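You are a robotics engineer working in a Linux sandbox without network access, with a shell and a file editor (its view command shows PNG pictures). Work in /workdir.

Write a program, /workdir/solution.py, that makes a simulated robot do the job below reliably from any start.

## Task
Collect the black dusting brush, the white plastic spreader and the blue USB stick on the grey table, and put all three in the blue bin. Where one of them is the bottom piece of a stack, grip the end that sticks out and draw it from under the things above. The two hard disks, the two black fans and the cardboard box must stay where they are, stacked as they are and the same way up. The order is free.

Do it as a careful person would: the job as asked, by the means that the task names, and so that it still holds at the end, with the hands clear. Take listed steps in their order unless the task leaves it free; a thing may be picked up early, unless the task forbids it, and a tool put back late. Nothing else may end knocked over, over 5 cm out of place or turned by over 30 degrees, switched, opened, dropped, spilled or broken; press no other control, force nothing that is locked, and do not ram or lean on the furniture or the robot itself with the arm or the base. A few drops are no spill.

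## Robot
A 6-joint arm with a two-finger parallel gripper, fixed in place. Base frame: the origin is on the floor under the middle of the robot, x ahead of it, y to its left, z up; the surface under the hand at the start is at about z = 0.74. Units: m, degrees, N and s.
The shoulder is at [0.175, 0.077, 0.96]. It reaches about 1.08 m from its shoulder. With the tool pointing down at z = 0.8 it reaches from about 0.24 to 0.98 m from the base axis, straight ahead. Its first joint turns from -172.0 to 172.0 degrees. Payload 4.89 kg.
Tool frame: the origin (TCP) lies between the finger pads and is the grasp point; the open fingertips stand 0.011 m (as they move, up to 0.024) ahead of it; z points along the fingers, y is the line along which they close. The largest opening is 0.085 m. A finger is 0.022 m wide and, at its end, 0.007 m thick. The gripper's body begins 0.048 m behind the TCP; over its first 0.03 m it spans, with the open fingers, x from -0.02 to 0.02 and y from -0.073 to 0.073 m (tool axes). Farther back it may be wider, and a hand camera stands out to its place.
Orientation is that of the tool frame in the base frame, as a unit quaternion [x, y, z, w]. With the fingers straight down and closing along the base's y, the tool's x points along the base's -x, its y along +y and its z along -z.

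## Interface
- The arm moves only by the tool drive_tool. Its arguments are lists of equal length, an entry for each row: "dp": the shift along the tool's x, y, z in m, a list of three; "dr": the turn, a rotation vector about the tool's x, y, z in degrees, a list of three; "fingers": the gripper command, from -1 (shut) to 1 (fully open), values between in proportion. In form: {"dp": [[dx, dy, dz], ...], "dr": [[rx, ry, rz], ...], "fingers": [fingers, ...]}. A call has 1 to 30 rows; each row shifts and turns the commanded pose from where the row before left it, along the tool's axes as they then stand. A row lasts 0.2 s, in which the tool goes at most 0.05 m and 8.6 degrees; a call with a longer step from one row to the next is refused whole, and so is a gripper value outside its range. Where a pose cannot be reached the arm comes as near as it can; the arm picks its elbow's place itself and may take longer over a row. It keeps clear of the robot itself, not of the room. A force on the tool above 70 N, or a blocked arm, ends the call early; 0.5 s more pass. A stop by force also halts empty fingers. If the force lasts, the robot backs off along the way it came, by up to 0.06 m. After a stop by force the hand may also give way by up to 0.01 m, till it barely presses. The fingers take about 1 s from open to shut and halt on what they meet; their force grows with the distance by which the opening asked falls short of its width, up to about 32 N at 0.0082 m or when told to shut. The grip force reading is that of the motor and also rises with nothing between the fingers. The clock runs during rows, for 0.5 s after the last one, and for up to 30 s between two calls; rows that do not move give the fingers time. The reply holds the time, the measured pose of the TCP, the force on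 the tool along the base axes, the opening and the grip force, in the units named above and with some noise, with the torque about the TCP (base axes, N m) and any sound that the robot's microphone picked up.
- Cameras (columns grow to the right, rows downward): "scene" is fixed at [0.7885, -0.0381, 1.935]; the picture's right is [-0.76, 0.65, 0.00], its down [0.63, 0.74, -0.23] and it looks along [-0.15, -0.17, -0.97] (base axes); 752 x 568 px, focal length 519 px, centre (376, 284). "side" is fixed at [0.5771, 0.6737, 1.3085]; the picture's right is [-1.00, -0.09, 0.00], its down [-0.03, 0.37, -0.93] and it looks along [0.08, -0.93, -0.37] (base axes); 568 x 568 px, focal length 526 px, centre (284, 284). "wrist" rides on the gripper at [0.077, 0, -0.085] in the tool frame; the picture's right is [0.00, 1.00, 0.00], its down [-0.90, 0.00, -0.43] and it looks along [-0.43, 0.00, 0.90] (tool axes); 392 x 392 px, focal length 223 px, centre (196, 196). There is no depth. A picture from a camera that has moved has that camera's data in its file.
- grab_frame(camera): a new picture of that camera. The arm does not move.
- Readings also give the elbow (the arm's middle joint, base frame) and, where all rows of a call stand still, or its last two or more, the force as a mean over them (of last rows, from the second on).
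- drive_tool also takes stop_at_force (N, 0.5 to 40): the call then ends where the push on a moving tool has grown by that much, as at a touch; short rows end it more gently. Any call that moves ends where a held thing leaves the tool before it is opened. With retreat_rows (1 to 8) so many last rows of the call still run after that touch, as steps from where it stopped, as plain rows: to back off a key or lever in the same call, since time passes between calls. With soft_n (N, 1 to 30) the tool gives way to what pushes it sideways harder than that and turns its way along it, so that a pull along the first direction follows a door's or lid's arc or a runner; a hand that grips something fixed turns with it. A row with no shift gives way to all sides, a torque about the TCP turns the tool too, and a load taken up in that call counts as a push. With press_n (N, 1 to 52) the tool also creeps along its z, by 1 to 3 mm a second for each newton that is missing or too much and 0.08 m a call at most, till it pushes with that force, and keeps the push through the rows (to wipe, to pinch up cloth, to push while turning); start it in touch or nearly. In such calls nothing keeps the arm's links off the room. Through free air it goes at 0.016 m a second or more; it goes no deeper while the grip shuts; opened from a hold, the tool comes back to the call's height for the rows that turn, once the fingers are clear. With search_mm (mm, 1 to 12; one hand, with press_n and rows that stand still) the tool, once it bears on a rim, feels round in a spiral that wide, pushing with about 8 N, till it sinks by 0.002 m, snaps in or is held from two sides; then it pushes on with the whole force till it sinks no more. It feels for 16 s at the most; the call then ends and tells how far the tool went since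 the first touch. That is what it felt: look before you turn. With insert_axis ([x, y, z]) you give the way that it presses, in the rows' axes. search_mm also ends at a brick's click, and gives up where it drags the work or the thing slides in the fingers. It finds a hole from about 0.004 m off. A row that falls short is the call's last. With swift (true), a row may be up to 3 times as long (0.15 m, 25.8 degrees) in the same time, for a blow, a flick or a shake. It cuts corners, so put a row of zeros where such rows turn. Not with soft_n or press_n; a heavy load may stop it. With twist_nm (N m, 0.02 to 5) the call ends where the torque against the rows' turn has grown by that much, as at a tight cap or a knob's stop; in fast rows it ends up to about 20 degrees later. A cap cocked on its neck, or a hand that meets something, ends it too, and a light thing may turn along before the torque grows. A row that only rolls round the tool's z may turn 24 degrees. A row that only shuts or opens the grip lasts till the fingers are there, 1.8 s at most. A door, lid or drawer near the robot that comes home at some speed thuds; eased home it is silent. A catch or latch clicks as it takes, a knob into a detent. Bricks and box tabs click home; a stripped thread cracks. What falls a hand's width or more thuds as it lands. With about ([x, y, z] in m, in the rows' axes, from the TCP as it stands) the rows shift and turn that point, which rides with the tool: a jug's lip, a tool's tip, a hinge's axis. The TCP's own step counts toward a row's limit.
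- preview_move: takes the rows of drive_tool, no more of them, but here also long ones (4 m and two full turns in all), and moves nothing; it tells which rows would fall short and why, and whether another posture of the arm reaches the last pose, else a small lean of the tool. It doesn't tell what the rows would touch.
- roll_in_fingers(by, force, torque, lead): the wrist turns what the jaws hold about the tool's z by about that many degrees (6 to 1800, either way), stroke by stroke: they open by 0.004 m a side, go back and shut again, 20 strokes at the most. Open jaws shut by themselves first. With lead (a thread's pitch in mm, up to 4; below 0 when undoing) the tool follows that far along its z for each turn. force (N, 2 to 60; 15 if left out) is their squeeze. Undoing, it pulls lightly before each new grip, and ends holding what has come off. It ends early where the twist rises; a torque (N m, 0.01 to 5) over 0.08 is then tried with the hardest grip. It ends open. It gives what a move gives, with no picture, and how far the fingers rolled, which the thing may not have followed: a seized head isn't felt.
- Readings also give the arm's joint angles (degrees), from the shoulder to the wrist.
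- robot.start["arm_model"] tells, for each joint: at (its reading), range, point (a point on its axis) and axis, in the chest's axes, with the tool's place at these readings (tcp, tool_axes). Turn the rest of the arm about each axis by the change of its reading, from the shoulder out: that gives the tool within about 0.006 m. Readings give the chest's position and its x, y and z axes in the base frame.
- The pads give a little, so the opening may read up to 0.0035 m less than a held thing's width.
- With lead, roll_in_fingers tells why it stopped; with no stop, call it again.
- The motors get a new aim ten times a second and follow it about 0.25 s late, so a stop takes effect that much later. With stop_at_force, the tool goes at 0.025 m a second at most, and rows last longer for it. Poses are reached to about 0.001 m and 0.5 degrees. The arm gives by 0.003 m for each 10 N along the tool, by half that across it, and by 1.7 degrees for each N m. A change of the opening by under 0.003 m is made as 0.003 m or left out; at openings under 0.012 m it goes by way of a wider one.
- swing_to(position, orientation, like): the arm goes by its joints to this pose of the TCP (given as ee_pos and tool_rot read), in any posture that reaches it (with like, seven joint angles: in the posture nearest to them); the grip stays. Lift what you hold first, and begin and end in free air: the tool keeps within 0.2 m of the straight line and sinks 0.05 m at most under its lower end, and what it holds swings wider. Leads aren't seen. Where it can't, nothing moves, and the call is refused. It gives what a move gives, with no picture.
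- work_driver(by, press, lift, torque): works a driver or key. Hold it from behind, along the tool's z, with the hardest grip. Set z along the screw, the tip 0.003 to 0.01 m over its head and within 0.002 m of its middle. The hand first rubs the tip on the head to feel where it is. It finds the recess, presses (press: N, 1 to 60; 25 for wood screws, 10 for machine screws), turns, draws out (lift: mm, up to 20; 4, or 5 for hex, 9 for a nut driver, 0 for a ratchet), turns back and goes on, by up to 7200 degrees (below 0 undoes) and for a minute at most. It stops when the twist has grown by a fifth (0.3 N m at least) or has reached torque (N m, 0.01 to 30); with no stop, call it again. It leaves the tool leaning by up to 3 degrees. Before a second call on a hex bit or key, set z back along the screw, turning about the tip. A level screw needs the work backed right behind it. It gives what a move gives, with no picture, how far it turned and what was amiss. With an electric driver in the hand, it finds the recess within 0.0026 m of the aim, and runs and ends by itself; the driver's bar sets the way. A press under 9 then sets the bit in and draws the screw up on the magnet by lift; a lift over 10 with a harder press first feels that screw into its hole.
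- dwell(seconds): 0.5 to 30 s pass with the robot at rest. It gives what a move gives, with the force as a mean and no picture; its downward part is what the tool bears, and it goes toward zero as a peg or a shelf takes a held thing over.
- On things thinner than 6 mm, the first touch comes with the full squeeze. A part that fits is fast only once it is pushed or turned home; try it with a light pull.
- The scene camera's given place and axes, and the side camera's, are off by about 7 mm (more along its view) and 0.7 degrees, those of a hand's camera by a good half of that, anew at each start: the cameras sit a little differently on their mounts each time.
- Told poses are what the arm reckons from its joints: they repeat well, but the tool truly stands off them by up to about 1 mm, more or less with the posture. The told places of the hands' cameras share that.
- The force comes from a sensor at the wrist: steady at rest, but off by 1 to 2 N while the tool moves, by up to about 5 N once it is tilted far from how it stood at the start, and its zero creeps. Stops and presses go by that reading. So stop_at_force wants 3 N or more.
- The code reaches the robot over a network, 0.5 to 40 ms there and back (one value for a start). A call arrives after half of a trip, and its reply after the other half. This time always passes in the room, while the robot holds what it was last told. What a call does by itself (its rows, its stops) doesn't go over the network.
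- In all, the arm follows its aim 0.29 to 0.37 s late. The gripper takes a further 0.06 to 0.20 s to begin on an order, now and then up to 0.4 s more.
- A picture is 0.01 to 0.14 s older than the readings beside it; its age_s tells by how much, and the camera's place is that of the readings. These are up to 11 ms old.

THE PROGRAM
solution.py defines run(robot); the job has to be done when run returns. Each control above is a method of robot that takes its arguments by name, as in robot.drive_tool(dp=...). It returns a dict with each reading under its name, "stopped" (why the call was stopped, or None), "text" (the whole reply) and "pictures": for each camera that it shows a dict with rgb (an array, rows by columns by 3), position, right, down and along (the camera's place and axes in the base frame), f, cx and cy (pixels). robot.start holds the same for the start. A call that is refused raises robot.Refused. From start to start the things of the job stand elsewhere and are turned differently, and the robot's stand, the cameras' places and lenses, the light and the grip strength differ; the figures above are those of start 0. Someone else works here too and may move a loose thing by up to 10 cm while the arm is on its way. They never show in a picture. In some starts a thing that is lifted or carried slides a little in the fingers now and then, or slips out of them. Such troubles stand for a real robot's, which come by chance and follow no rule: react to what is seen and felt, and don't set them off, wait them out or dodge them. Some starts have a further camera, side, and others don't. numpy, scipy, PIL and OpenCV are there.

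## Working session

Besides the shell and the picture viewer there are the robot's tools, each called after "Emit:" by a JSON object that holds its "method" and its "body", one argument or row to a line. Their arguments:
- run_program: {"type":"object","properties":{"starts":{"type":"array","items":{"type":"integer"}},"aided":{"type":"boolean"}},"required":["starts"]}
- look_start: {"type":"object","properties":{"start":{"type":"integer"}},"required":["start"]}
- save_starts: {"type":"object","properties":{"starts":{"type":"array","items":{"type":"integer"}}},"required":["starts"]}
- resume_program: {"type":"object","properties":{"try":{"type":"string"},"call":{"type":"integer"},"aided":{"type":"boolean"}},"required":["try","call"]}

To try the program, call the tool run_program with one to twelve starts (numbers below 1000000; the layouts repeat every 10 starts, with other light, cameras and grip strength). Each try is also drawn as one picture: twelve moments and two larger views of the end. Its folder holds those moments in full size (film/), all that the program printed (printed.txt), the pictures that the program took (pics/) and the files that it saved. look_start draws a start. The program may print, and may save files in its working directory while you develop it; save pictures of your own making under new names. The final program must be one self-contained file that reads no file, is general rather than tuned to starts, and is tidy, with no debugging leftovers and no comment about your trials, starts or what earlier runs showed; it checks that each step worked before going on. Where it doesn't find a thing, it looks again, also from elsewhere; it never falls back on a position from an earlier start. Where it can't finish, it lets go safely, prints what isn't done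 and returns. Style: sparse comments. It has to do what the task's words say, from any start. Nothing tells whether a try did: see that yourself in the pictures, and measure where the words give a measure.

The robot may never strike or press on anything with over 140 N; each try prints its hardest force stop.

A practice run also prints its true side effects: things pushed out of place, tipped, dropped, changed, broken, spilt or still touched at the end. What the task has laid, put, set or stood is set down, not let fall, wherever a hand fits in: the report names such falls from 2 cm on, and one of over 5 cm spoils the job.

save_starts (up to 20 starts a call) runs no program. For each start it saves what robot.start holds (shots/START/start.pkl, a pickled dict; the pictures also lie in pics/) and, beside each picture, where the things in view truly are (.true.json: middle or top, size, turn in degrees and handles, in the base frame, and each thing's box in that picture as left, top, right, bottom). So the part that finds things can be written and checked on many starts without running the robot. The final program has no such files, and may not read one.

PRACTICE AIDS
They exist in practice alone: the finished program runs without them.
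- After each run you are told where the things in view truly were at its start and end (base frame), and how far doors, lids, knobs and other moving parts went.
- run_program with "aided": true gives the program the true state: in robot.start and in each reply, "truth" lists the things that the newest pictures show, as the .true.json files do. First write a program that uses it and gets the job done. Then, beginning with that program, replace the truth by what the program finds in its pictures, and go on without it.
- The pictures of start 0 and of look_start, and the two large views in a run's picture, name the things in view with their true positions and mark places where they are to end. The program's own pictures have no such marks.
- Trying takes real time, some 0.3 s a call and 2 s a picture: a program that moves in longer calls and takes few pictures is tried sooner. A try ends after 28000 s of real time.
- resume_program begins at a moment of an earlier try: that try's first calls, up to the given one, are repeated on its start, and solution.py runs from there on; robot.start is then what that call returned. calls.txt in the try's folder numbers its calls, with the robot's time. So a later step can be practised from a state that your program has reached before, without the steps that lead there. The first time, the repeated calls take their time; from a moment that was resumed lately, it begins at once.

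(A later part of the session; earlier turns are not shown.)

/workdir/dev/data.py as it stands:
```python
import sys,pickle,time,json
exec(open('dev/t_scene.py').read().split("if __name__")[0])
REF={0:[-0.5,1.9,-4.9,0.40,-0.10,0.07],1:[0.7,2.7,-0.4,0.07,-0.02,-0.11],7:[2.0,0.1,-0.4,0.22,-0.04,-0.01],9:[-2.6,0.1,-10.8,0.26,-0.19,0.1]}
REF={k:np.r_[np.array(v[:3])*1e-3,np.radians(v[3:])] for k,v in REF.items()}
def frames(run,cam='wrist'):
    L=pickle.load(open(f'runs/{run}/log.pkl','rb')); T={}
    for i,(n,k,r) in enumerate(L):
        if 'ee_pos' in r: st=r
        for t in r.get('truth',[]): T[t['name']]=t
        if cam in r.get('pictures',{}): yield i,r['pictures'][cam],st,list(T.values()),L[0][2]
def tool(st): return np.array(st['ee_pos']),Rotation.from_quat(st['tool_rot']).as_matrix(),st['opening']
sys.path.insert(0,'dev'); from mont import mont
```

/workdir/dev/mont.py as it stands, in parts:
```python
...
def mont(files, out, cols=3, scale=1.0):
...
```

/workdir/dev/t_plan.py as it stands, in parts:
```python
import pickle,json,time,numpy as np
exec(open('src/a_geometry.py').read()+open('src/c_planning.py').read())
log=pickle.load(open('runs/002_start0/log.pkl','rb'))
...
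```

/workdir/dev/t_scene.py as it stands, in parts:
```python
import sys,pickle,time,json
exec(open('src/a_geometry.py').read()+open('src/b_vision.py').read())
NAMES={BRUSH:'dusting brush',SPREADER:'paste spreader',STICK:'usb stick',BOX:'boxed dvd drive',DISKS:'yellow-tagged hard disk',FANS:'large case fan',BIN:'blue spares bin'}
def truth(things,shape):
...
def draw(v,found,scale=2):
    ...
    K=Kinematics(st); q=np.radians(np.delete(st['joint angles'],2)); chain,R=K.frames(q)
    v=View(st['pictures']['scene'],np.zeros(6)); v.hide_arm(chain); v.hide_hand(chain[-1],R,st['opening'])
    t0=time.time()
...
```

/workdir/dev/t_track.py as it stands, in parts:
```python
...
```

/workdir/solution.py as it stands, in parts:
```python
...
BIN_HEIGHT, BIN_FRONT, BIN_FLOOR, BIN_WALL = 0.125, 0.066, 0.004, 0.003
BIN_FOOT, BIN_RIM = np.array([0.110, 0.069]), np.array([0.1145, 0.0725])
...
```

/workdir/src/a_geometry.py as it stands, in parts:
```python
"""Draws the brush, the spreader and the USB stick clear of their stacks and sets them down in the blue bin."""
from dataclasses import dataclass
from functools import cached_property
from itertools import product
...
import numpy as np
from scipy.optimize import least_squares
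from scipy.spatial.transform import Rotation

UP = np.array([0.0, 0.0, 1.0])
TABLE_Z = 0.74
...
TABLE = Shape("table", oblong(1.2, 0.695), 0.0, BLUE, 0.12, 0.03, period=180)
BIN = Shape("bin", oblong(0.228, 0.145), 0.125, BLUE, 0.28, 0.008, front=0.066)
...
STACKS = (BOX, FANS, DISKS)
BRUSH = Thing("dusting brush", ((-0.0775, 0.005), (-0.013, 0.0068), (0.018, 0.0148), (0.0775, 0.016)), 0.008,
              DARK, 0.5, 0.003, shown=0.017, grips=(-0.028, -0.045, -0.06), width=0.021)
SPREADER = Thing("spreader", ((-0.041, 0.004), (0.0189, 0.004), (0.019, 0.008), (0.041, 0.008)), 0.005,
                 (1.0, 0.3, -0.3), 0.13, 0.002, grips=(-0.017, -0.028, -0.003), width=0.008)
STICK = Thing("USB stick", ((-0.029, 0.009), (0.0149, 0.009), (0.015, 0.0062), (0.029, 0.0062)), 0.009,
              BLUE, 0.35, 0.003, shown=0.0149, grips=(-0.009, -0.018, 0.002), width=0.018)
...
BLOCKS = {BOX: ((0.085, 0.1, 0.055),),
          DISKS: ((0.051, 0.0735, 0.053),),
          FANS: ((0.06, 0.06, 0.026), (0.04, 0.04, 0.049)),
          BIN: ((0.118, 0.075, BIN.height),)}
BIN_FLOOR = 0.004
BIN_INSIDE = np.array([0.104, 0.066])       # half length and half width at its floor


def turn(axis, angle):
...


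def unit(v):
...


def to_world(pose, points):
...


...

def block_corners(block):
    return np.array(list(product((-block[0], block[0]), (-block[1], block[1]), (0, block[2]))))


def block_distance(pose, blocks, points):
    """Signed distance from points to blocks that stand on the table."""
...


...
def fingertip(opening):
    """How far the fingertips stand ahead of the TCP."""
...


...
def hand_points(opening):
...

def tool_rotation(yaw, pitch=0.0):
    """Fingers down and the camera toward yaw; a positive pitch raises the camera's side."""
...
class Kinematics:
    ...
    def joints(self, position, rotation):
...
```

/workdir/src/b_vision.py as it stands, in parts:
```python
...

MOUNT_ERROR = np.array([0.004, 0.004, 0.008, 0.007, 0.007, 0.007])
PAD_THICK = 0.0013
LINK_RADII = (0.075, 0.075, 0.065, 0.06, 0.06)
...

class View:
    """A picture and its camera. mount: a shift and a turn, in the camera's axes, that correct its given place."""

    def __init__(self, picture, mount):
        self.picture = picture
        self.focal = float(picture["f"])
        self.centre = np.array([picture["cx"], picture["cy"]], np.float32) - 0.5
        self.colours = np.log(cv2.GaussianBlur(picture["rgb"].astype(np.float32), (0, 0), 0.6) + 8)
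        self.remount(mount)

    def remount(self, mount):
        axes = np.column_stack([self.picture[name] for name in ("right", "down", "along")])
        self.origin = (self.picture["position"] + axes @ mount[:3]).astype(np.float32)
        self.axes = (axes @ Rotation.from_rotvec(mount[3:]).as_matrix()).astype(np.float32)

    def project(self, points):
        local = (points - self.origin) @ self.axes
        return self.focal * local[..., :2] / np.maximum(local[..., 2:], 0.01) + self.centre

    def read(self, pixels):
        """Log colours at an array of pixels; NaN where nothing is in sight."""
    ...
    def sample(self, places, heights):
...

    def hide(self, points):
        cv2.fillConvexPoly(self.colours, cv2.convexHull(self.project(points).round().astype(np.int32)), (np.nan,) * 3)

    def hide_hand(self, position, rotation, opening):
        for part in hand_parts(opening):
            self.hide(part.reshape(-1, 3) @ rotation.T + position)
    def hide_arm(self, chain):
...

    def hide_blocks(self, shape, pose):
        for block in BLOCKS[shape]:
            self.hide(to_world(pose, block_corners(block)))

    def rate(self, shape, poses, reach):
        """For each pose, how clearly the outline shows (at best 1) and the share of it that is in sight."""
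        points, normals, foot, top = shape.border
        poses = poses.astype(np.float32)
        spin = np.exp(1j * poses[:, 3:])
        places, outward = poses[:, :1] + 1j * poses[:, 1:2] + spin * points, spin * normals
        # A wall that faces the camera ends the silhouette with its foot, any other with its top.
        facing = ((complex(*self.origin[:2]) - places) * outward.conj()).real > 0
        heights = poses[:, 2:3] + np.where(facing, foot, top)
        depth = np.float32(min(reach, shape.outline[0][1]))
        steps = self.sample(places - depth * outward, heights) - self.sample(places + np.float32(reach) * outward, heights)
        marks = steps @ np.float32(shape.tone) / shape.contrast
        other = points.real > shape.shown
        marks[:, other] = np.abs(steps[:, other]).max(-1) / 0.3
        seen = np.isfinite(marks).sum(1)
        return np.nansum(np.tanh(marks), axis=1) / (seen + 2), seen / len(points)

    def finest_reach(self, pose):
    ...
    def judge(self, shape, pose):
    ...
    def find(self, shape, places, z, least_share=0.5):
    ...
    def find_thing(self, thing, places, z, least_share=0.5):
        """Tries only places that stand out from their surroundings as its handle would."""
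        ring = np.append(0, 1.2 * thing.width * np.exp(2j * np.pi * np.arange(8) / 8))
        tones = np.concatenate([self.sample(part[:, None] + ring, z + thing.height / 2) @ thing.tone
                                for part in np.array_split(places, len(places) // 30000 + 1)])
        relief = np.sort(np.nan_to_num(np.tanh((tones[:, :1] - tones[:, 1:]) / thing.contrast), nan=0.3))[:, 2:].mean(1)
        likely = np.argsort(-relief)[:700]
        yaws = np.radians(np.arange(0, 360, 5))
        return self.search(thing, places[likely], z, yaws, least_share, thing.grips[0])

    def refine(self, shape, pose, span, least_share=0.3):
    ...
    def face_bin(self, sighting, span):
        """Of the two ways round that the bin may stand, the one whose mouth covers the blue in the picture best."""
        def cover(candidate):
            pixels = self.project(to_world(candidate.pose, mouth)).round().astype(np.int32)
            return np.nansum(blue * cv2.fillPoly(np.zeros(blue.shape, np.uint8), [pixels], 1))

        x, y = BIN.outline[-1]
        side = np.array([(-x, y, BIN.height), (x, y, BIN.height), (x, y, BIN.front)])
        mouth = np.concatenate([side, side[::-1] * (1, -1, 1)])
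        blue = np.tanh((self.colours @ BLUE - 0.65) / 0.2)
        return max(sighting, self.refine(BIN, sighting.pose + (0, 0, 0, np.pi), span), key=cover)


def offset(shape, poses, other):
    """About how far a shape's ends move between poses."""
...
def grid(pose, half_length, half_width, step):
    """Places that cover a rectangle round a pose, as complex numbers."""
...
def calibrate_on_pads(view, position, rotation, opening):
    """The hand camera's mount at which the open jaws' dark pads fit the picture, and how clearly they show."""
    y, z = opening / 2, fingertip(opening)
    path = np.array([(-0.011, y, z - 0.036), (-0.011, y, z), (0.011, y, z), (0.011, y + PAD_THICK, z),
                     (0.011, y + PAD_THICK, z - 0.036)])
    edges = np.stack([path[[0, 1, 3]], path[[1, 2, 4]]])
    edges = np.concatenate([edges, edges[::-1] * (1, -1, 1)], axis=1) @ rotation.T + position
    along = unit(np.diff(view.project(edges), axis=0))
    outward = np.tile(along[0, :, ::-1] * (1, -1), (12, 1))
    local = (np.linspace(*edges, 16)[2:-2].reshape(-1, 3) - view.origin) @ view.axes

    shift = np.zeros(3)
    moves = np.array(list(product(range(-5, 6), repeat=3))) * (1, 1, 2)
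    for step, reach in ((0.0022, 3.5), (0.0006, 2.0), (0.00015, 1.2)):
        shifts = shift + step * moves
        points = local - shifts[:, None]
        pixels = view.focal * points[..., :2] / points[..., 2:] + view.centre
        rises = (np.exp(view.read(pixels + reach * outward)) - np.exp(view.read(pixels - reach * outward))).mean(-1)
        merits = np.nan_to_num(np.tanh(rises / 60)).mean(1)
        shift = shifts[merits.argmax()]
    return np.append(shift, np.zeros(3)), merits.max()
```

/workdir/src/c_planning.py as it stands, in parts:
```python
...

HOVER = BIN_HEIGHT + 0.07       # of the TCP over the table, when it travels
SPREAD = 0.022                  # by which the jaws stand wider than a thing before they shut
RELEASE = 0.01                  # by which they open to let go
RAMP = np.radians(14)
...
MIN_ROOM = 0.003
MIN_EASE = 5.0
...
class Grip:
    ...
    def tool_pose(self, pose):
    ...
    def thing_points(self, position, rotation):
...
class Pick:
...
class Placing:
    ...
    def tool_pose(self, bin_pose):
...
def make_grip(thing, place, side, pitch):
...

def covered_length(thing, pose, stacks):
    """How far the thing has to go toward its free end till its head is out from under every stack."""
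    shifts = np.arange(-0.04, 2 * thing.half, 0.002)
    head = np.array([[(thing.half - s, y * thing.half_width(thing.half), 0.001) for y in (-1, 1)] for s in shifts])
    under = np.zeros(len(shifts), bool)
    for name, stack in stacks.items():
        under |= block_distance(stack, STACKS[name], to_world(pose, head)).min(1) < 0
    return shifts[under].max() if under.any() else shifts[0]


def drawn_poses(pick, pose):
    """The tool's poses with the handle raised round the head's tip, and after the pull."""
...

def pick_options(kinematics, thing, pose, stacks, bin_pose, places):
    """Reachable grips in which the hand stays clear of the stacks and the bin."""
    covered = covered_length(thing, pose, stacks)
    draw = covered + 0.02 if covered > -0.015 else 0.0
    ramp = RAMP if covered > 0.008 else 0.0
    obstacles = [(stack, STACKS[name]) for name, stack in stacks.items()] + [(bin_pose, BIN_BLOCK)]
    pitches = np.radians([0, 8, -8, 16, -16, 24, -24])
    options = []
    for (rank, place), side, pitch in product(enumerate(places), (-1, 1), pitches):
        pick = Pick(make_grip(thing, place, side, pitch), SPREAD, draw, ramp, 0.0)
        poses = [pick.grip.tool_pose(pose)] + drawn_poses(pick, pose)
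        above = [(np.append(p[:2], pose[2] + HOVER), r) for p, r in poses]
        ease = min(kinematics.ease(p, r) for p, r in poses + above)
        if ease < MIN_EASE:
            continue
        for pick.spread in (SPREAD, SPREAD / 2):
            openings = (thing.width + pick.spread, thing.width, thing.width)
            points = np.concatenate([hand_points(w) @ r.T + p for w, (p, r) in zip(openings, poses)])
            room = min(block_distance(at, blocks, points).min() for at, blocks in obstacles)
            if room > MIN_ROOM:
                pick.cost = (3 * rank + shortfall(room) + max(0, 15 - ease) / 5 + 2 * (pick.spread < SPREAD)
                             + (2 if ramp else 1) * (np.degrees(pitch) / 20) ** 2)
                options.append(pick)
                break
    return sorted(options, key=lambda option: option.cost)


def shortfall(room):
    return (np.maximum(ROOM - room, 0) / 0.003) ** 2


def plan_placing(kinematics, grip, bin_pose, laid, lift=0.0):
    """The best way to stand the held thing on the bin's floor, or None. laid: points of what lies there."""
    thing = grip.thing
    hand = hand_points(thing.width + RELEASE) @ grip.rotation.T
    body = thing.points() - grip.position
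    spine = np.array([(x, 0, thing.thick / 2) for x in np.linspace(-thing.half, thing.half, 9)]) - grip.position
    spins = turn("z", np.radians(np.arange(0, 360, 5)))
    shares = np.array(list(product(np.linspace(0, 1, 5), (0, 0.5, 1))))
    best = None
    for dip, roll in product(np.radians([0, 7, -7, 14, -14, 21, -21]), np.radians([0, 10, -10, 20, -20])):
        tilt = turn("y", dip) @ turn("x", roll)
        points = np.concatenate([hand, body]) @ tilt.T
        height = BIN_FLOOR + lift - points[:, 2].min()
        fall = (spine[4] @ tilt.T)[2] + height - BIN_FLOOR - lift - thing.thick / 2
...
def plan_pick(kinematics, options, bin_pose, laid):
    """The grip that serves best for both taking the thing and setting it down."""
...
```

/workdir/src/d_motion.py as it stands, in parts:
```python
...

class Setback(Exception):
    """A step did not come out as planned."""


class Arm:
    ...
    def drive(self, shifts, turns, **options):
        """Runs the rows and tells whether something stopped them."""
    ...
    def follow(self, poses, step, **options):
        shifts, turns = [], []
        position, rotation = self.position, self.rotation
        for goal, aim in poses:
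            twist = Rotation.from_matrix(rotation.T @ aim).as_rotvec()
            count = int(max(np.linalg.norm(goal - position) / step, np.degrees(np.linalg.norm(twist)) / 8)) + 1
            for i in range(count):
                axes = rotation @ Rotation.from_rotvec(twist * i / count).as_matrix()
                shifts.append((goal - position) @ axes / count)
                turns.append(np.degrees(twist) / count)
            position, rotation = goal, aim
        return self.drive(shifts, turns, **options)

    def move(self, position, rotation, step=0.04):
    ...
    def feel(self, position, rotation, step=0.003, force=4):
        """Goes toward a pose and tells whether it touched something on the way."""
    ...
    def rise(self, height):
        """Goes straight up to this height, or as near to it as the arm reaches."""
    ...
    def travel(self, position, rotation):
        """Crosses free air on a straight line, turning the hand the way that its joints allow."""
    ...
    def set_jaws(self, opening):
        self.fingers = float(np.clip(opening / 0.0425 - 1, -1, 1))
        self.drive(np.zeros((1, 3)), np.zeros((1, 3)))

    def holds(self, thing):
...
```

```bash
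cd /workdir && python - <<'E'
s=open('src/b_vision.py').read()
s=s.replace('''    def hide(self, points):
        cv2.fillConvexPoly(self.colours, cv2.convexHull(self.project(points).round().astype(np.int32)), (np.nan,) * 3)
''','''    def hide(self, points):
        if ((points - self.origin) @ self.axes[:, 2]).min() > 0.01:
            hull = cv2.convexHull(self.project(points).round().astype(np.int32))
            cv2.fillConvexPoly(self.colours, hull, (np.nan,) * 3)
''')
open('src/b_vision.py','w').write(s)
E
python dev/t_track.py 005_start{0,1,7,9}
```

```text
bin [0.0] ,-7,-6 0.82/0.30 [0.17] ,1,-0 0.91/0.57 [0.25] ,1,-0 0.91/0.57 [0.58] ,0,0 0.85/0.55 [0.66] ,0,0 0.91/0.59 [0.85] ,-0,1 0.82/0.64 [0.93] ,-0,1 0.89/0.68 [0.95] ,1,-0 0.85/0.70 [1.17] 0,0,0 0.87/0.59 [1.25] 1,1,0 0.87/0.59 [1.43] ,1,0 0.83/0.57 [1.51] ,-0,1 0.85/0.52 [1.69] ,-1,1 0.69/0.64 [1.77] ,-1,0 0.84/0.66 [1.79] ,-2,1 0.83/0.77 [7.0] ,-2,0 0.68/0.48 [7.29] ,0,-0 0.92/0.66 [7.37] ,0,-0 0.92/0.64 [7.56] ,6,-0 0.87/0.34FF [7.64] ,-0,0 0.85/0.43FF [7.82] 1,1,0 0.83/0.70 [7.90] 1,1,0 0.90/0.75 [7.92] 1,1,0 0.91/0.77 [9.27] ,-6,-0 0.90/0.59 [9.35] 0,-6,0 0.91/0.55 [9.65] 0,-2,-1 0.89/0.45 [9.73] ,-2,-1 0.89/0.50 [9.77] 3,-6,-0 0.85/0.45 [9.87] 3,-6,-0 0.87/0.50FF [9.90] ,-5,1 0.87/0.45 [9.98] ,-1,0 0.86/0.43 [9.100] ,-1,1 0.84/0.36FF
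box [0.0] ,-2,1 0.84/0.48 [0.4] 1,-3,-0 0.88/0.45 [1.0] ,-4,1 0.84/0.57 [1.4] 3,-1,1 0.89/0.50 [7.4] 1,0,0 0.89/0.50 [7.15] 1,0,0 0.84/0.36 [9.0] ,-0,0 0.84/0.91 [9.4] 1,-6,0 0.86/0.45 [9.15] 0,-6,-0 0.83/0.32
fans [0.0] 3,-0,-0 0.94/1.00 [0.4] 6,-10,2 0.78/0.68 [0.14] 8,-10,-0 0.74/0.73 [0.29] -1,-2,0 0.94/1.00 [0.46] 1,0,0 0.78/0.82 [0.55] 1,0,0 0.76/0.80 [0.71] -0,0,-1 0.71/0.30 [0.81] -0,-0,-1 0.83/0.45 [1.0] 1,-0,0 0.94/1.00 [1.4] 6,-9,2 0.81/0.68 [1.14] 7,-7,-1 0.77/0.70 [1.29] -1,-0,1 0.94/1.00 [1.56] 2,-0,-1 0.84/0.36 [1.66] 3,-0,-1 0.85/0.39 [7.0] -1,-0,-0 0.94/1.00 [7.4] 8,-8,2 0.81/0.68 [7.15] 1,0,1 0.71/0.73 [7.24] 1,-1,-0 0.72/0.75 [7.42] -0,0,0 0.94/1.00 [7.69] -0,-4,0 0.72/0.36 [7.79] -5,-5,-0 0.76/0.34 [9.0] 5,0,-0 0.94/1.00 [9.4] 9,-12,-0 0.75/0.70 [9.15] -1,-6,1 0.69/1.00 [9.24] -1,-5,1 0.71/1.00 [9.39] -1,-4,0 0.94/1.00 [9.51] -1,-4,1 0.94/1.00 [9.77] 3,-13,9 0.58/0.27 [9.87] 0,-1,-0 0.68/0.32
disks [0.0] 2,-1,-1 0.94/0.95 [0.4] -2,-2,-1 0.95/0.93 [0.14] 1,-2,-1 0.95/0.91 [0.71] 1,-1,1 0.89/0.36 [1.4] 1,-0,0 0.95/0.80 [1.14] -0,1,0 0.95/0.84 [1.56] 3,-1,2 0.90/0.43 [1.66] 1,-3,3 0.87/0.32 [7.4] 1,2,0 0.95/0.86 [7.15] -0,0,-0 0.96/1.00 [7.24] -0,0,-0 0.96/1.00 [7.69] 1,0,1 0.92/0.52 [7.79] 2,2,-2 0.89/0.36 [9.0] 5,-2,-0 0.76/0.80 [9.4] 0,-4,-1 0.95/0.93 [9.15] 0,-3,0 0.96/1.00 [9.24] -1,-3,-0 0.96/1.00
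```

```bash
cd /workdir && cat >> dev/data.py <<'E'
def marks(v,sh,pose,scale=2,im=None):
    im=draw(v,{},scale) if im is None else im
    pts,nor,foot,top=sh.border; sp=np.exp(1j*pose[3]); pl=complex(*pose[:2])+sp*pts; ow=sp*nor
    fa=((complex(*v.origin[:2])-pl)*ow.conj()).real>0; h=np.where(fa,foot,top)+pose[2]; r=v.finest_reach(pose)
    d=(v.sample((pl-r*ow)[None],h[None])-v.sample((pl+r*ow)[None],h[None]))[0]; m=np.tanh(np.where(pts.real>sh.shown,np.abs(d).max(-1)/.3,d@sh.tone/sh.contrast))
    for q,k in zip(v.project(np.c_[pl.real,pl.imag,h]),m): cv2.circle(im,tuple(((q+.5)*scale).astype(int).tolist()),1,(0,255,0) if k>.6 else (255,0,0) if k==k else (255,255,0),-1)
    return im
E
cat > /tmp/b.py <<'E'
exec(open('dev/data.py').read())
ims=[]
for n,k in ((0,4),(7,15),(9,4),(9,39)):
    for i,p,st,T,s0 in frames(f'005_start{n}'):
        if i==k:
            v=View(p,calibrate_on_pads(View(p,np.zeros(6)),*tool(st))[0]); v.hide_hand(*tool(st)); im=marks(v,FANS,truth(T,FANS),1.25); marks(v,BOX,truth(T,BOX),1.25,im); ims.append(im)
mont(ims,'/tmp/m.png',4,1)
E
python /tmp/b.py
```

```text
(no output)
```

View /tmp/m.png

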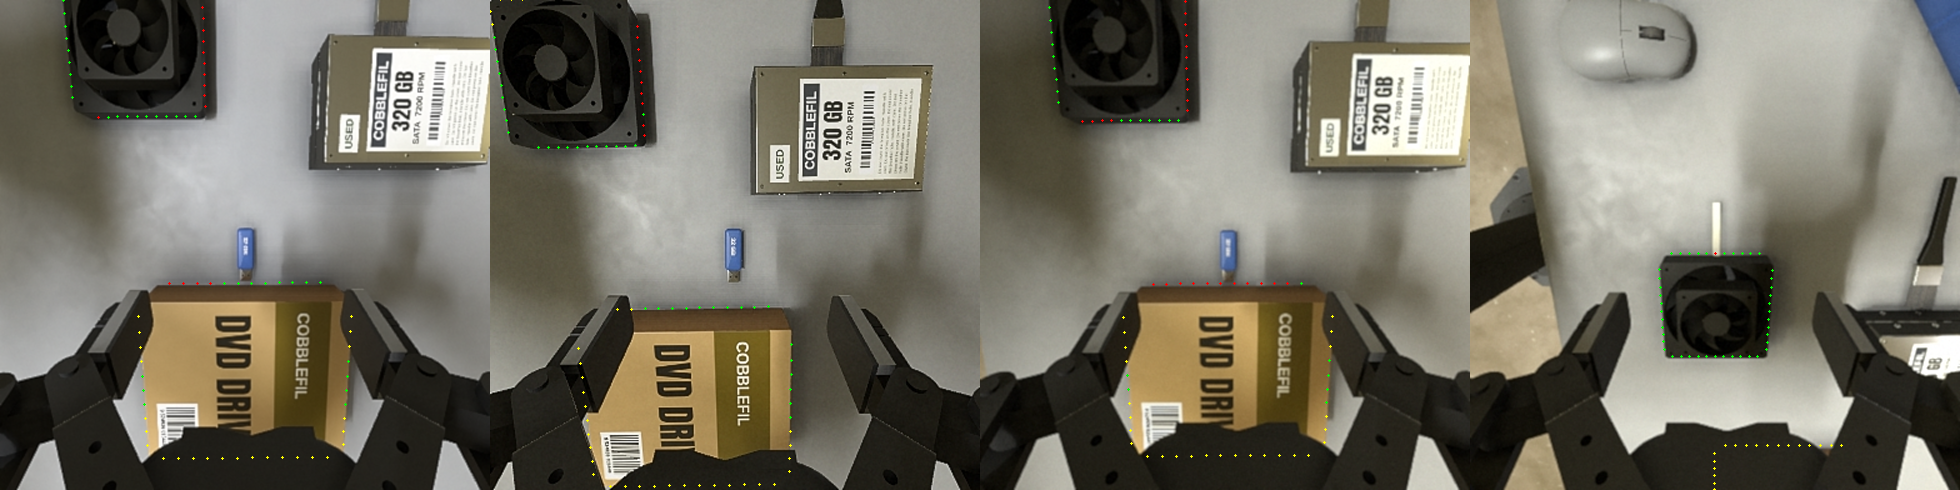

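```bash
cd /workdir && cat > /tmp/b.py <<'E'
exec(open('dev/data.py').read())
ims=[]
for n,k in ((0,4),(9,4)):
    for i,p,st,T,s0 in frames(f'005_start{n}'):
        if i==k:
            v=View(p,calibrate_on_pads(View(p,np.zeros(6)),*tool(st))[0]); v.hide_hand(*tool(st)); t=truth(T,FANS); s=v.refine(FANS,t,.03); print(s,t,v.judge(FANS,t))
            for q in (t,s.pose): ims.append(marks(v,FANS,q,3)[:360,90:600])
mont(ims,'/tmp/m.png',4,.9)
for n in (0,9):
  L=pickle.load(open(f'runs/005_start{n}/log.pkl','rb')); print(L[0][2]['chest position'],L[0][2]['chest axes'])
E
python /tmp/b.py
```

```text
Sighting(pose=array([ 0.48012696, -0.35634665,  0.74      , -2.31974321]), score=np.float64(0.7774331569671631), share=np.float64(0.6818181818181818)) [ 0.474      -0.346       0.74       -2.35619449] Sighting(pose=array([ 0.474     , -0.346     ,  0.74      , -2.35619449]), score=np.float64(0.359496533870697), share=np.float64(0.6818181818181818))
Sighting(pose=array([ 0.48285986, -0.35646331,  0.74      , -2.36034891]), score=np.float64(0.7534479661421343), share=np.float64(0.7045454545454546)) [ 0.474      -0.346       0.74       -2.35619449] Sighting(pose=array([ 0.474     , -0.346     ,  0.74      , -2.35619449]), score=np.float64(0.31008029706550366), share=np.float64(0.7045454545454546))
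[0.0001, 0.0001, 0.96] [[1.0, 0.0002, 0.0], [-0.0002, 1.0, 0.0], [0.0, 0.0, 1.0]]
[0.0003, 0.0002, 0.9601] [[1.0, 0.0002, 0.0], [-0.0002, 1.0, 0.0], [0.0, 0.0, 1.0]]
```

View /tmp/m.png

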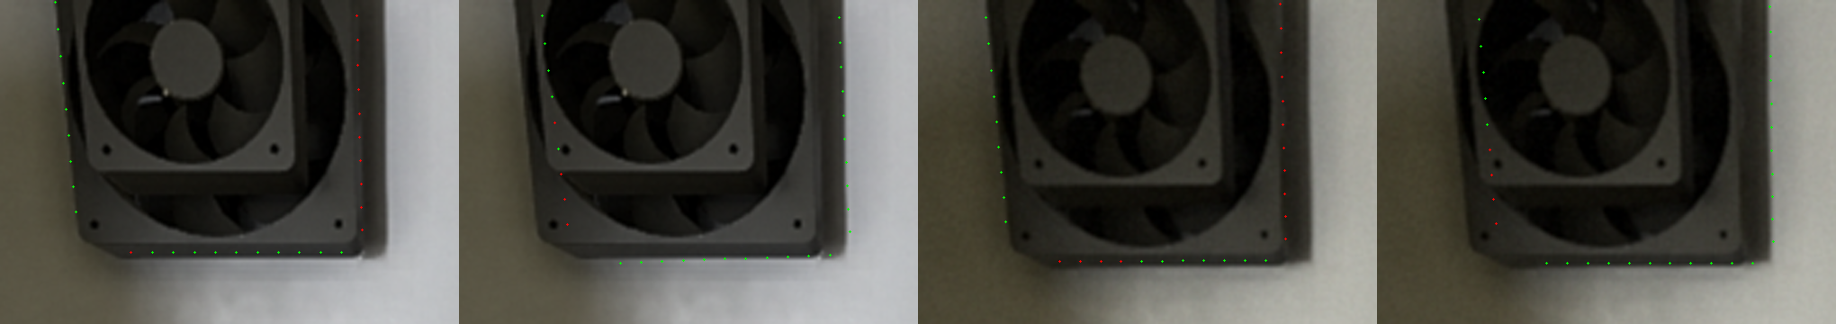

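```bash
cd /workdir && python - <<'E'
s=open('src/a_geometry.py').read()
s=s.replace('from dataclasses import dataclass\n','from copy import copy\nfrom dataclasses import dataclass, replace\n').replace('from scipy.optimize import least_squares\n','')
open('src/a_geometry.py','w').write(s)

s=open('src/b_vision.py').read()
s=s.replace("MOUNT_ERROR = np.array([0.004, 0.004, 0.008, 0.007, 0.007, 0.007])\n","")
a=s.index('class View:'); b=s.index('    def project(')
s=s[:a]+'''class View:
    """A picture and its camera. shift corrects the camera's given place, in its own axes."""

    def __init__(self, picture, shift=(0, 0, 0)):
        self.axes = np.column_stack([picture[name] for name in ("right", "down", "along")]).astype(np.float32)
        self.origin = (picture["position"] + self.axes @ shift).astype(np.float32)
        self.focal = float(picture["f"])
        self.centre = np.array([picture["cx"], picture["cy"]], np.float32) - 0.5
        self.colours = np.log(cv2.GaussianBlur(picture["rgb"].astype(np.float32), (0, 0), 0.6) + 8)

'''+s[b:]
s=s.replace('''    def hide_blocks(self, shape, pose):
        for block in BLOCKS[shape]:
            self.hide(to_world(pose, block_corners(block)))
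''','''    def without(self, poses):
        """A copy in which the shapes at these poses are hidden."""
        view = copy(self)
        view.colours = self.colours.copy()
        for shape, pose in poses.items():
            for block in BLOCKS[shape]:
                view.hide(to_world(pose, block_corners(block)))
        return view
''')
s=s.replace("return np.append(shift, np.zeros(3)), merits.max()","return shift, merits.max()").replace("The hand camera's mount at which","The hand camera's shift at which")
open('src/b_vision.py','w').write(s)

s=open('src/c_planning.py').read()
s=s.replace('BIN_HEIGHT','BIN.height').replace('thing.thick','thing.height')
s=s.replace('''    for name, stack in stacks.items():
        under |= block_distance(stack, STACKS[name], to_world(pose, head)).min(1) < 0''','''    for stack in STACKS:
        under |= block_distance(poses[stack], BLOCKS[stack], to_world(pose, head)).min(1) < 0''')
s=s.replace('def covered_length(thing, pose, stacks)','def covered_length(thing, pose, poses)')
a=s.index('def pick_options'); b=s.index('def shortfall')
s=s[:a]+'''def clearance(points, poses, level):
    """The least distance from the points to whatever stands higher than the level."""
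    return min(block_distance(pose, BLOCKS[shape], points).min()
               for shape, pose in poses.items() if top(shape) > level + 0.01)


def above(position):
    return np.append(position[:2], TABLE_Z + HOVER)


def pick_options(kinematics, thing, pose, poses):
    """Reachable grips in which the hand stays clear of the stacks and the bin."""
    covered = covered_length(thing, pose, poses)
    draw = covered + 0.02 if covered > -0.015 else 0.0
    ramp = RAMP if covered > 0.008 else 0.0
    pitches = np.radians([0, 8, -8, 16, -16, 24, -24])
    options = []
    for (rank, place), side, pitch in product(enumerate(thing.grips), (-1, 1), pitches):
        pick = Pick(make_grip(thing, place, side, pitch), SPREAD, draw, ramp, 0.0)
        path = [pick.grip.tool_pose(pose)] + drawn_poses(pick, pose)
        ease = min(min(kinematics.ease(p, r), kinematics.ease(above(p), r)) for p, r in path)
        if ease < MIN_EASE:
            continue
        for pick.spread in (SPREAD, SPREAD / 2):
            openings = (thing.width + pick.spread, thing.width, thing.width)
            points = np.concatenate([hand_points(w) @ r.T + p for w, (p, r) in zip(openings, path)])
            room = clearance(points, poses, pose[2])
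            if room > MIN_ROOM:
                pick.cost = (3 * rank + shortfall(room) + max(0, 15 - ease) / 5 + 2 * (pick.spread < SPREAD)
                             + (2 if ramp else 1) * (np.degrees(pitch) / 20) ** 2)
                options.append(pick)
                break
    return sorted(options, key=lambda option: option.cost)


'''+s[b:]
s=s.replace("walls = BIN_FOOT - BIN_WALL + np.outer(points[:, 2] / BIN.height, (0, BIN_RIM[1] - BIN_FOOT[1])) - (0.003, 0)","walls = BIN_INSIDE + np.outer(points[:, 2] / BIN.height, (0, BIN_FLARE))")
s+='''

def plan_look(kinematics, joints, point):
    """A pose near these joint angles from which the hand's camera looks down on the point, or None."""
    across = unit(np.cross(point - kinematics.origin, UP))
    leans, yaws = np.radians(list(product((0, 15, 30), range(0, 360, 15)))).T
    rotations = Rotation.from_rotvec(np.outer(leans, across)).as_matrix() @ turn("z", yaws) @ tool_rotation(0.0)
    positions = point - rotations @ (0.025, 0, LOOK_HEIGHT)
    ease = kinematics.ease(positions, rotations)
    way = np.abs(kinematics.joints(positions, rotations) - joints).max(1)
    best = np.argmin(4 * leans + np.maximum(25 - ease, 0) / 5 + 0.3 * way)
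    return (positions[best], rotations[best]) if ease[best] > MIN_EASE else None
'''
s=s.replace("SPREAD = 0.022 ","LOOK_HEIGHT = 0.31\nSPREAD = 0.022 ")
open('src/c_planning.py','w').write(s)

s=open('src/a_geometry.py').read()
s=s.replace("at its floor\n","at its floor\nBIN_FLARE = 0.0035\n")
s=s.replace('''def block_corners''','''def top(shape):
    return TABLE_Z + BLOCKS[shape][-1][2]


def block_corners''')
open('src/a_geometry.py','w').write(s)

s=open('src/d_motion.py').read()
s=s.replace("        return self.drive(shifts, turns, **options)\n","        still = [np.zeros(3)] * 2\n        return self.drive(shifts + still, turns + still, **options)\n")
open('src/d_motion.py','w').write(s)
E
sed -i 's/foot, top = shape.border/foot, crest = shape.border/; s/np.where(facing, foot, top)/np.where(facing, foot, crest)/' src/b_vision.py
cat > src/e_room.py <<'E'


# ---------------------------------------------------------------- the room

CLEAR = 0.66        # the score from which a fit is believed


class Room:
    """Where the table, the bin and the stacks stand, kept up to date by looking."""

    def __init__(self, arm):
        self.arm = arm
        self.shift, self.pad_fit = np.zeros(3), 0.3
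        self.table = None
        self.afar = {}          # poses as the scene camera has them
        self.poses = {}         # the same, corrected by the hand's camera
        self.checked = set()

    def view(self, camera):
        arm = self.arm
        picture = arm.robot.grab_frame(camera=camera)["pictures"][camera]
        view = View(picture)
        if camera == "scene":
            view.hide_arm(arm.kinematics.frames(arm.joints)[0])
        else:
            if arm.opening > 0.08:
                shift, fit = calibrate_on_pads(view, arm.position, arm.rotation, arm.opening)
                if fit > self.pad_fit:
                    self.shift, self.pad_fit = shift, fit
            view = View(picture, self.shift)
        view.hide_hand(arm.position, arm.rotation, arm.opening)
        return view

    def places(self, shape):
        length, width = TABLE.outline[-1]
        margin = min(shape.outline[0]) if False else shape.outline[0][1]
        return grid(self.table, length - margin, width - margin, shape.grain)

    def look_over(self):
        """Takes a scene picture and searches it for whatever is unknown or no longer where it was."""
        view = self.view("scene")
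        if self.table is None:
            sighting = view.find(TABLE, grid(np.zeros(4), 1.2, 1.2, TABLE.grain), TABLE_Z)
            if sighting.score < 0.4:
                return view
            self.table = sighting.pose
        for shape in (BIN, *STACKS):
            needed = CLEAR
            if shape in self.afar:
                before = view.judge(shape, self.afar[shape])
                if before.share < 0.4 or before.score > 0.55:
                    continue
                needed = max(CLEAR, before.score + 0.2)
            others = {other: pose for other, pose in self.afar.items() if other is not shape}
            sighting = view.without(others).find(shape, self.places(shape), TABLE_Z)
            if sighting.score > needed:
                self.afar[shape] = self.poses[shape] = sighting.pose
                self.checked.discard(shape)
        return view

    def look_close(self):
        """Takes a picture from the hand and corrects the poses of what it shows well."""
        view = self.view("wrist")
        for shape, pose in self.poses.items():
            known = shape in self.checked
            if (known or shape is not BIN) and view.judge(shape, pose).share > 0.33:
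                sighting = view.refine(shape, pose, 0.012 if known else 0.04)
                if sighting.score > 0.76:
                    self.poses[shape] = sighting.pose
                    self.checked.add(shape)
        return view

    def check_bin(self):
        """Looks down on the bin to learn just where it stands and which end is its low front."""
        if not self.arm.look_at(self.poses[BIN][:3]):
            raise Setback("the bin is out of reach")
        view = self.view("wrist")
        sighting = view.face_bin(view.refine(BIN, self.poses[BIN], 0.045), 0.045)
        if sighting.score < CLEAR:
            self.checked.discard(BIN)
            raise Setback("the bin is not where it was seen")
        self.poses[BIN] = sighting.pose
        self.checked.add(BIN)
        return view

    def lookouts(self):
        """Points all over the reachable part of the table."""
        bearings = np.radians(np.arange(-90, 91, 30))
        for radius, turns in ((0.45, bearings), (0.75, bearings[::-1])):
            for rotation in turn("z", turns):
                point = np.append((self.arm.kinematics.origin + radius * rotation[:, 0])[:2], TABLE_Z)
                if self.table is None:
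                    if rotation[0, 0] > 0.7:
                        yield point
                elif block_distance(self.table, ((*TABLE.outline[-1], 0),), point) < 0.05:
                    yield point

    def survey(self):
        """Looks, with the arm in other places if need be, till the bin and all stacks are known."""
        view = self.look_over()
        for point in self.lookouts():
            if len(self.poses) == len(BLOCKS):
                break
            if self.arm.look_at(point):
                view = self.look_over()
        if len(self.poses) < len(BLOCKS):
            raise Setback("not seen: " + ", ".join(shape.name for shape in BLOCKS if shape not in self.poses))
        return view

    def spot(self, view, thing, poses):
        """The thing's pose on the table or on top of a stack, or None. poses: the rest, as this view has them."""
        best = view.without(poses).find_thing(thing, self.places(thing), TABLE_Z)
        if best.score < CLEAR and thing is STICK:
            for stack in STACKS:
                places = grid(poses[stack], *BLOCKS[stack][0][:2], thing.grain)
                sighting = view.without({BIN: poses[BIN]}).find_thing(thing, places, top(stack))
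                best = max(best, sighting, key=lambda candidate: candidate.score)
        return best.pose if best.score > CLEAR else None

    def spot_from_afar(self, view, thing):
        pose = self.spot(view, thing, self.afar)
        if pose is not None:
            nearest = min(self.afar, key=lambda shape: np.linalg.norm(self.afar[shape][:2] - pose[:2]))
            pose[:2] += self.poses[nearest][:2] - self.afar[nearest][:2]
        return pose

    def shows_in_bin(self, view, thing):
        pose = self.poses[BIN]
        looks = replace(thing, shown=-np.inf) if thing is STICK else thing
        places = grid(pose, *BIN_INSIDE, thing.grain)
        sighting = view.find_thing(looks, places, TABLE_Z + BIN_FLOOR)
        return sighting.score > CLEAR
E
sed -i 's/margin = min(shape.outline\[0\]) if False else shape.outline\[0\]\[1\]/margin = min(shape.half, shape.outline[0][1])/' src/e_room.py
cat >> src/d_motion.py <<'E'

    def look_at(self, point):
        """Brings the hand's camera high over a point, and tells whether it could."""
        pose = plan_look(self.kinematics, self.joints, point)
        if pose:
            self.travel(*pose)
        return bool(pose)
E
cat > src/f_job.py <<'E'


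# ---------------------------------------------------------------- the job

ORDER = (STICK, SPREADER, BRUSH)
TRIES = 10


class Job:
    def __init__(self, robot):
        self.arm = Arm(robot)
        self.room = Room(self.arm)
        self.laid = {}          # for each thing in the bin, its points in the bin's frame

    def taken_floor(self):
        return np.concatenate([np.zeros((0, 3)), *self.laid.values()])

    def sightings(self, thing):
        """Yields poses at which the thing seems to lie, looking from ever new places; ends if it lies in the bin."""
        arm, room = self.arm, self.room
        view = room.survey()
        if BIN not in room.checked:
            room.check_bin()
        yield room.spot_from_afar(view, thing)
        view = room.check_bin()
        if room.shows_in_bin(view, thing):
            self.laid[thing] = np.zeros((0, 3))
            return
        yield room.spot(view, thing, room.poses)
        for point in room.lookouts():
            if arm.look_at(point):
                yield room.spot(room.look_close(), thing, room.poses)
                yield room.spot_from_afar(room.look_over(), thing)

    def plan(self, thing, pose):
        kinematics, poses = self.arm.kinematics, self.room.poses
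        return plan_pick(kinematics, pick_options(kinematics, thing, pose, poses), poses[BIN], self.taken_floor())

    def line_up(self, thing, pose):
        """Hovers over the thing till the hand's camera has it where it was planned for; None if it is not there."""
        arm, room = self.arm, self.room
        for _ in range(4):
            pick = self.plan(thing, pose)
            if pick:
                position, rotation = pick.grip.tool_pose(pose)
                arm.travel(above(position), rotation)
            elif not arm.look_at(pose[:3]):
                raise Setback("it lies out of reach")
            planned, pose = pose, room.spot(room.look_close(), thing, room.poses)
            if pose is None:
                return None
            if offset(thing, pose, planned) < 0.006:
                return self.plan(thing, pose), pose
        raise Setback("it does not lie still")

    def take(self, pick, pose):
        arm, grip, thing = self.arm, pick.grip, pick.grip.thing
        position, rotation = grip.tool_pose(pose)
        arm.fingers = finger_command(thing.width + pick.spread)
        arm.travel(above(position), rotation)
        arm.move(position + 0.065 * UP, rotation)
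        if arm.feel(position + 0.013 * UP, rotation, 0.005, 6):
            raise Setback("the hand met something on its way down")
        sighting = self.room.view("wrist").without(self.room.poses).refine(thing, pose, 0.008)
        if sighting.score < 0.5 or offset(thing, sighting.pose, pose) > 0.008:
            raise Setback("it is no longer between the fingers")
        pose = sighting.pose
        position, rotation = grip.tool_pose(pose)
        arm.move(position + 0.013 * UP, rotation, 0.005)
        touched = arm.feel(position - 0.009 * UP, rotation, 0.002)
        # The fingertips advance as they shut.
        advance = (fingertip(arm.opening) - fingertip(thing.width)) * rotation[2, 2]
        error = arm.position[2] + advance + 0.0008 - position[2]
        if not touched or error > 0.004:
            raise Setback("the fingers did not come down beside it")
        pose[2] += error
        arm.move(*grip.tool_pose(pose))
        arm.set_jaws(0.0)
        self.check_hold(thing)
        raised, drawn = drawn_poses(pick, pose)
        if pick.ramp:
            arm.move(*raised, 0.004)
            self.check_hold(thing)
        if pick.draw:
            # A brisk pull leaves what lies on top behind, where a slow one takes it along.
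            arm.move(*drawn, 0.045 if pick.ramp else 0.01)
        arm.rise(TABLE_Z + HOVER)
        self.check_hold(thing)

    def check_hold(self, thing):
        if not self.arm.holds(thing):
            raise Setback("it is not in the fingers")

    def put(self, grip):
        """One try at standing the held thing on the bin's floor."""
        arm, room, thing = self.arm, self.room, grip.thing
        room.look_over()
        if BIN not in room.checked:
            room.check_bin()
        placing = plan_placing(arm.kinematics, grip, room.poses[BIN], self.taken_floor())
        if not placing:
            raise Setback("the hand finds no way into the bin")
        position, rotation = placing.tool_pose(room.poses[BIN])
        arm.travel(above(position), rotation)
        if room.look_close().judge(BIN, room.poses[BIN]).score < 0.6:
            room.checked.discard(BIN)
            raise Setback("the bin has moved")
        position, rotation = placing.tool_pose(room.poses[BIN])
        arm.move(position + (BIN.height + 0.015) * UP, rotation)
        self.check_hold(thing)
        touched = arm.feel(position - 0.01 * UP, rotation, 0.005)
        self.check_hold(thing)
        if touched and arm.position[2] - position[2] > 0.015:
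            touched = arm.feel(position - 0.01 * UP, rotation, 0.003, 6)
            self.check_hold(thing)
        if not touched or arm.position[2] - position[2] > 0.02:
            room.checked.discard(BIN)
            raise Setback("it did not come to rest on the bin's floor")
        arm.set_jaws(arm.opening + RELEASE)
        self.laid[thing] = grip.thing_points(placing.position, placing.rotation)[::2]

    def collect(self, thing):
        arm, grip, trouble = self.arm, None, None
        for _ in range(TRIES):
            try:
                arm.rise(TABLE_Z + HOVER)
                if not (grip and arm.holds(thing)):
                    grip = None
                    arm.set_jaws(OPEN)
                    lined_up = next(filter(None, (self.line_up(thing, pose) for pose in self.sightings(thing)
                                                  if pose is not None)), None)
                    if not lined_up:
                        return None if thing in self.laid else "it is nowhere to be seen"
                    pick, pose = lined_up
                    if not pick:
                        return "there is no room to grip it"
                    grip = pick.grip
                    self.take(pick, pose)
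                self.put(grip)
                return None
            except (Setback, arm.robot.Refused) as setback:
                trouble = str(setback)
                print(f"{thing.name}: {trouble}; trying again")
        return trouble


def run(robot):
    job = Job(robot)
    for thing in ORDER:
        trouble = job.collect(thing)
        if trouble:
            print(f"Not done: the {thing.name} is not in the bin, as {trouble}.")
    job.arm.rise(TABLE_Z + HOVER)
    job.arm.set_jaws(OPEN)
    view = job.room.check_bin()
    for thing in ORDER: job.room.shows_in_bin(view, thing)
    view = job.room.look_over()
    for thing in ORDER: job.room.spot_from_afar(view, thing)
E
python - <<'E'
s=open('/workdir/src/d_motion.py').read()
s=s.replace("self.fingers = float(np.clip(opening / 0.0425 - 1, -1, 1))","self.fingers = finger_command(opening)")
s=s.replace('class Setback(Exception):','''OPEN = 0.085


def finger_command(opening):
    return float(np.clip(2 * opening / OPEN - 1, -1, 1))


class Setback(Exception):''')
open('/workdir/src/d_motion.py','w').write(s)
E
cat > dev/logger.py <<'E'


import pickle as _pickle, time as _time, traceback as _tb
_NAMES={BRUSH.name:'dusting brush',SPREADER.name:'paste spreader',STICK.name:'usb stick','box':'boxed dvd drive','disks':'yellow-tagged hard disk','fans':'large case fan','bin':'blue spares bin'}
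class _Logged:
    def __init__(s, robot):
        s.r = robot; s.start = robot.start; s.Refused = robot.Refused; s.log = [('start', {}, robot.start)]; s.f = open('dev.txt', 'w'); s.T = {}
    def note(s, *a):
        print(*a, file=s.f); s.f.flush()
    def __getattr__(s, name):
        def call(**kw):
            r = getattr(s.r, name)(**kw)
            s.log.append((name, kw, r))
            for t in r.get('truth', []): s.T[t['name']] = t
            tr = ' '.join(f"{t['name'][:3]}{t['centre']}{t['yaw']:.0f}/{t['tilt']}" for t in r.get('truth', []) if t['name'][:4] in ('dust', 'past', 'usb ', 'blue'))
            if name == 'drive_tool':
                s.note(len(s.log) - 1, r['time'], f"rows {len(kw['dp'])}", 'G' if 'stop_at_force' in kw else '', r['ee_pos'], r['ft_force'], r['opening'], r['finger_force'], (r['stopped'] or '')[:60], r.get('sound', ''), tr)
            else:
                s.note(len(s.log) - 1, name, kw if name == 'grab_frame' else '', tr)
            return r
        return call
def _wrap(cls, name, say):
    f = getattr(cls, name) if cls else globals()[name]
    def g(*a, **k):
        r = f(*a, **k); say(r, *a, **k); return r
    setattr(cls, name, g) if cls else globals().__setitem__(name, g)
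def _fit(s, view, shape, *a, **k):
    t = _L.T.get(_NAMES.get(shape.name)); e = ''
    if t:
        d = (np.degrees(s.pose[3]) - t['yaw'] + 90 * (shape is BIN) + shape.period / 2) % shape.period - shape.period / 2
        e = f"err {(s.pose[0]-t['centre'][0])*1e3:.0f} {(s.pose[1]-t['centre'][1])*1e3:.0f} {d:.0f} dz {(s.pose[2]+shape.height/2-t['centre'][2])*1e3:.0f}"
    _L.note(f"  fit {'S' if view.origin[2] > 1.5 else 'W'} {shape.name.split()[-1]} {np.round(s.pose, 3).tolist()} {s.score:.2f}/{s.share:.2f}", 'near' if k.get('near') is not None else 'wide', e)
_wrap(View, 'search', _fit)
_wrap(None, 'calibrate_on_pads', lambda r, *a: _L.note('  pads', np.round(r[0] * 1e3, 1), round(float(r[1]), 2)))
_wrap(None, 'plan_pick', lambda r, *a: _L.note('  pick', r and (np.round(r.grip.position, 3).tolist(), np.round(r.grip.rotation[:, 0], 2).tolist(), r.spread, round(float(r.draw), 3), round(float(r.ramp), 2), round(float(r.cost), 1))))
_init = Setback.__init__
Setback.__init__ = lambda s, *a: (_init(s, *a), _L.note('  SETBACK', *a))[0]
_run = run
def run(robot):
    global _L
    _L = _Logged(robot); t = _time.process_time()
    try:
        _run(_L)
    finally:
        _L.note('cpu', round(_time.process_time() - t))
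        _pickle.dump(_L.log, open('log.pkl', 'wb'))
E
sed -i 's/View(p,np.zeros(6))/View(p)/g; s/View(st\[.pictures.\]\[.scene.\],np.zeros(6))/View(st["pictures"]["scene"])/' dev/*.py
cat src/*.py dev/logger.py > solution.py && python -c "import solution" && wc -l solution.py
```

```text
1049 solution.py
```

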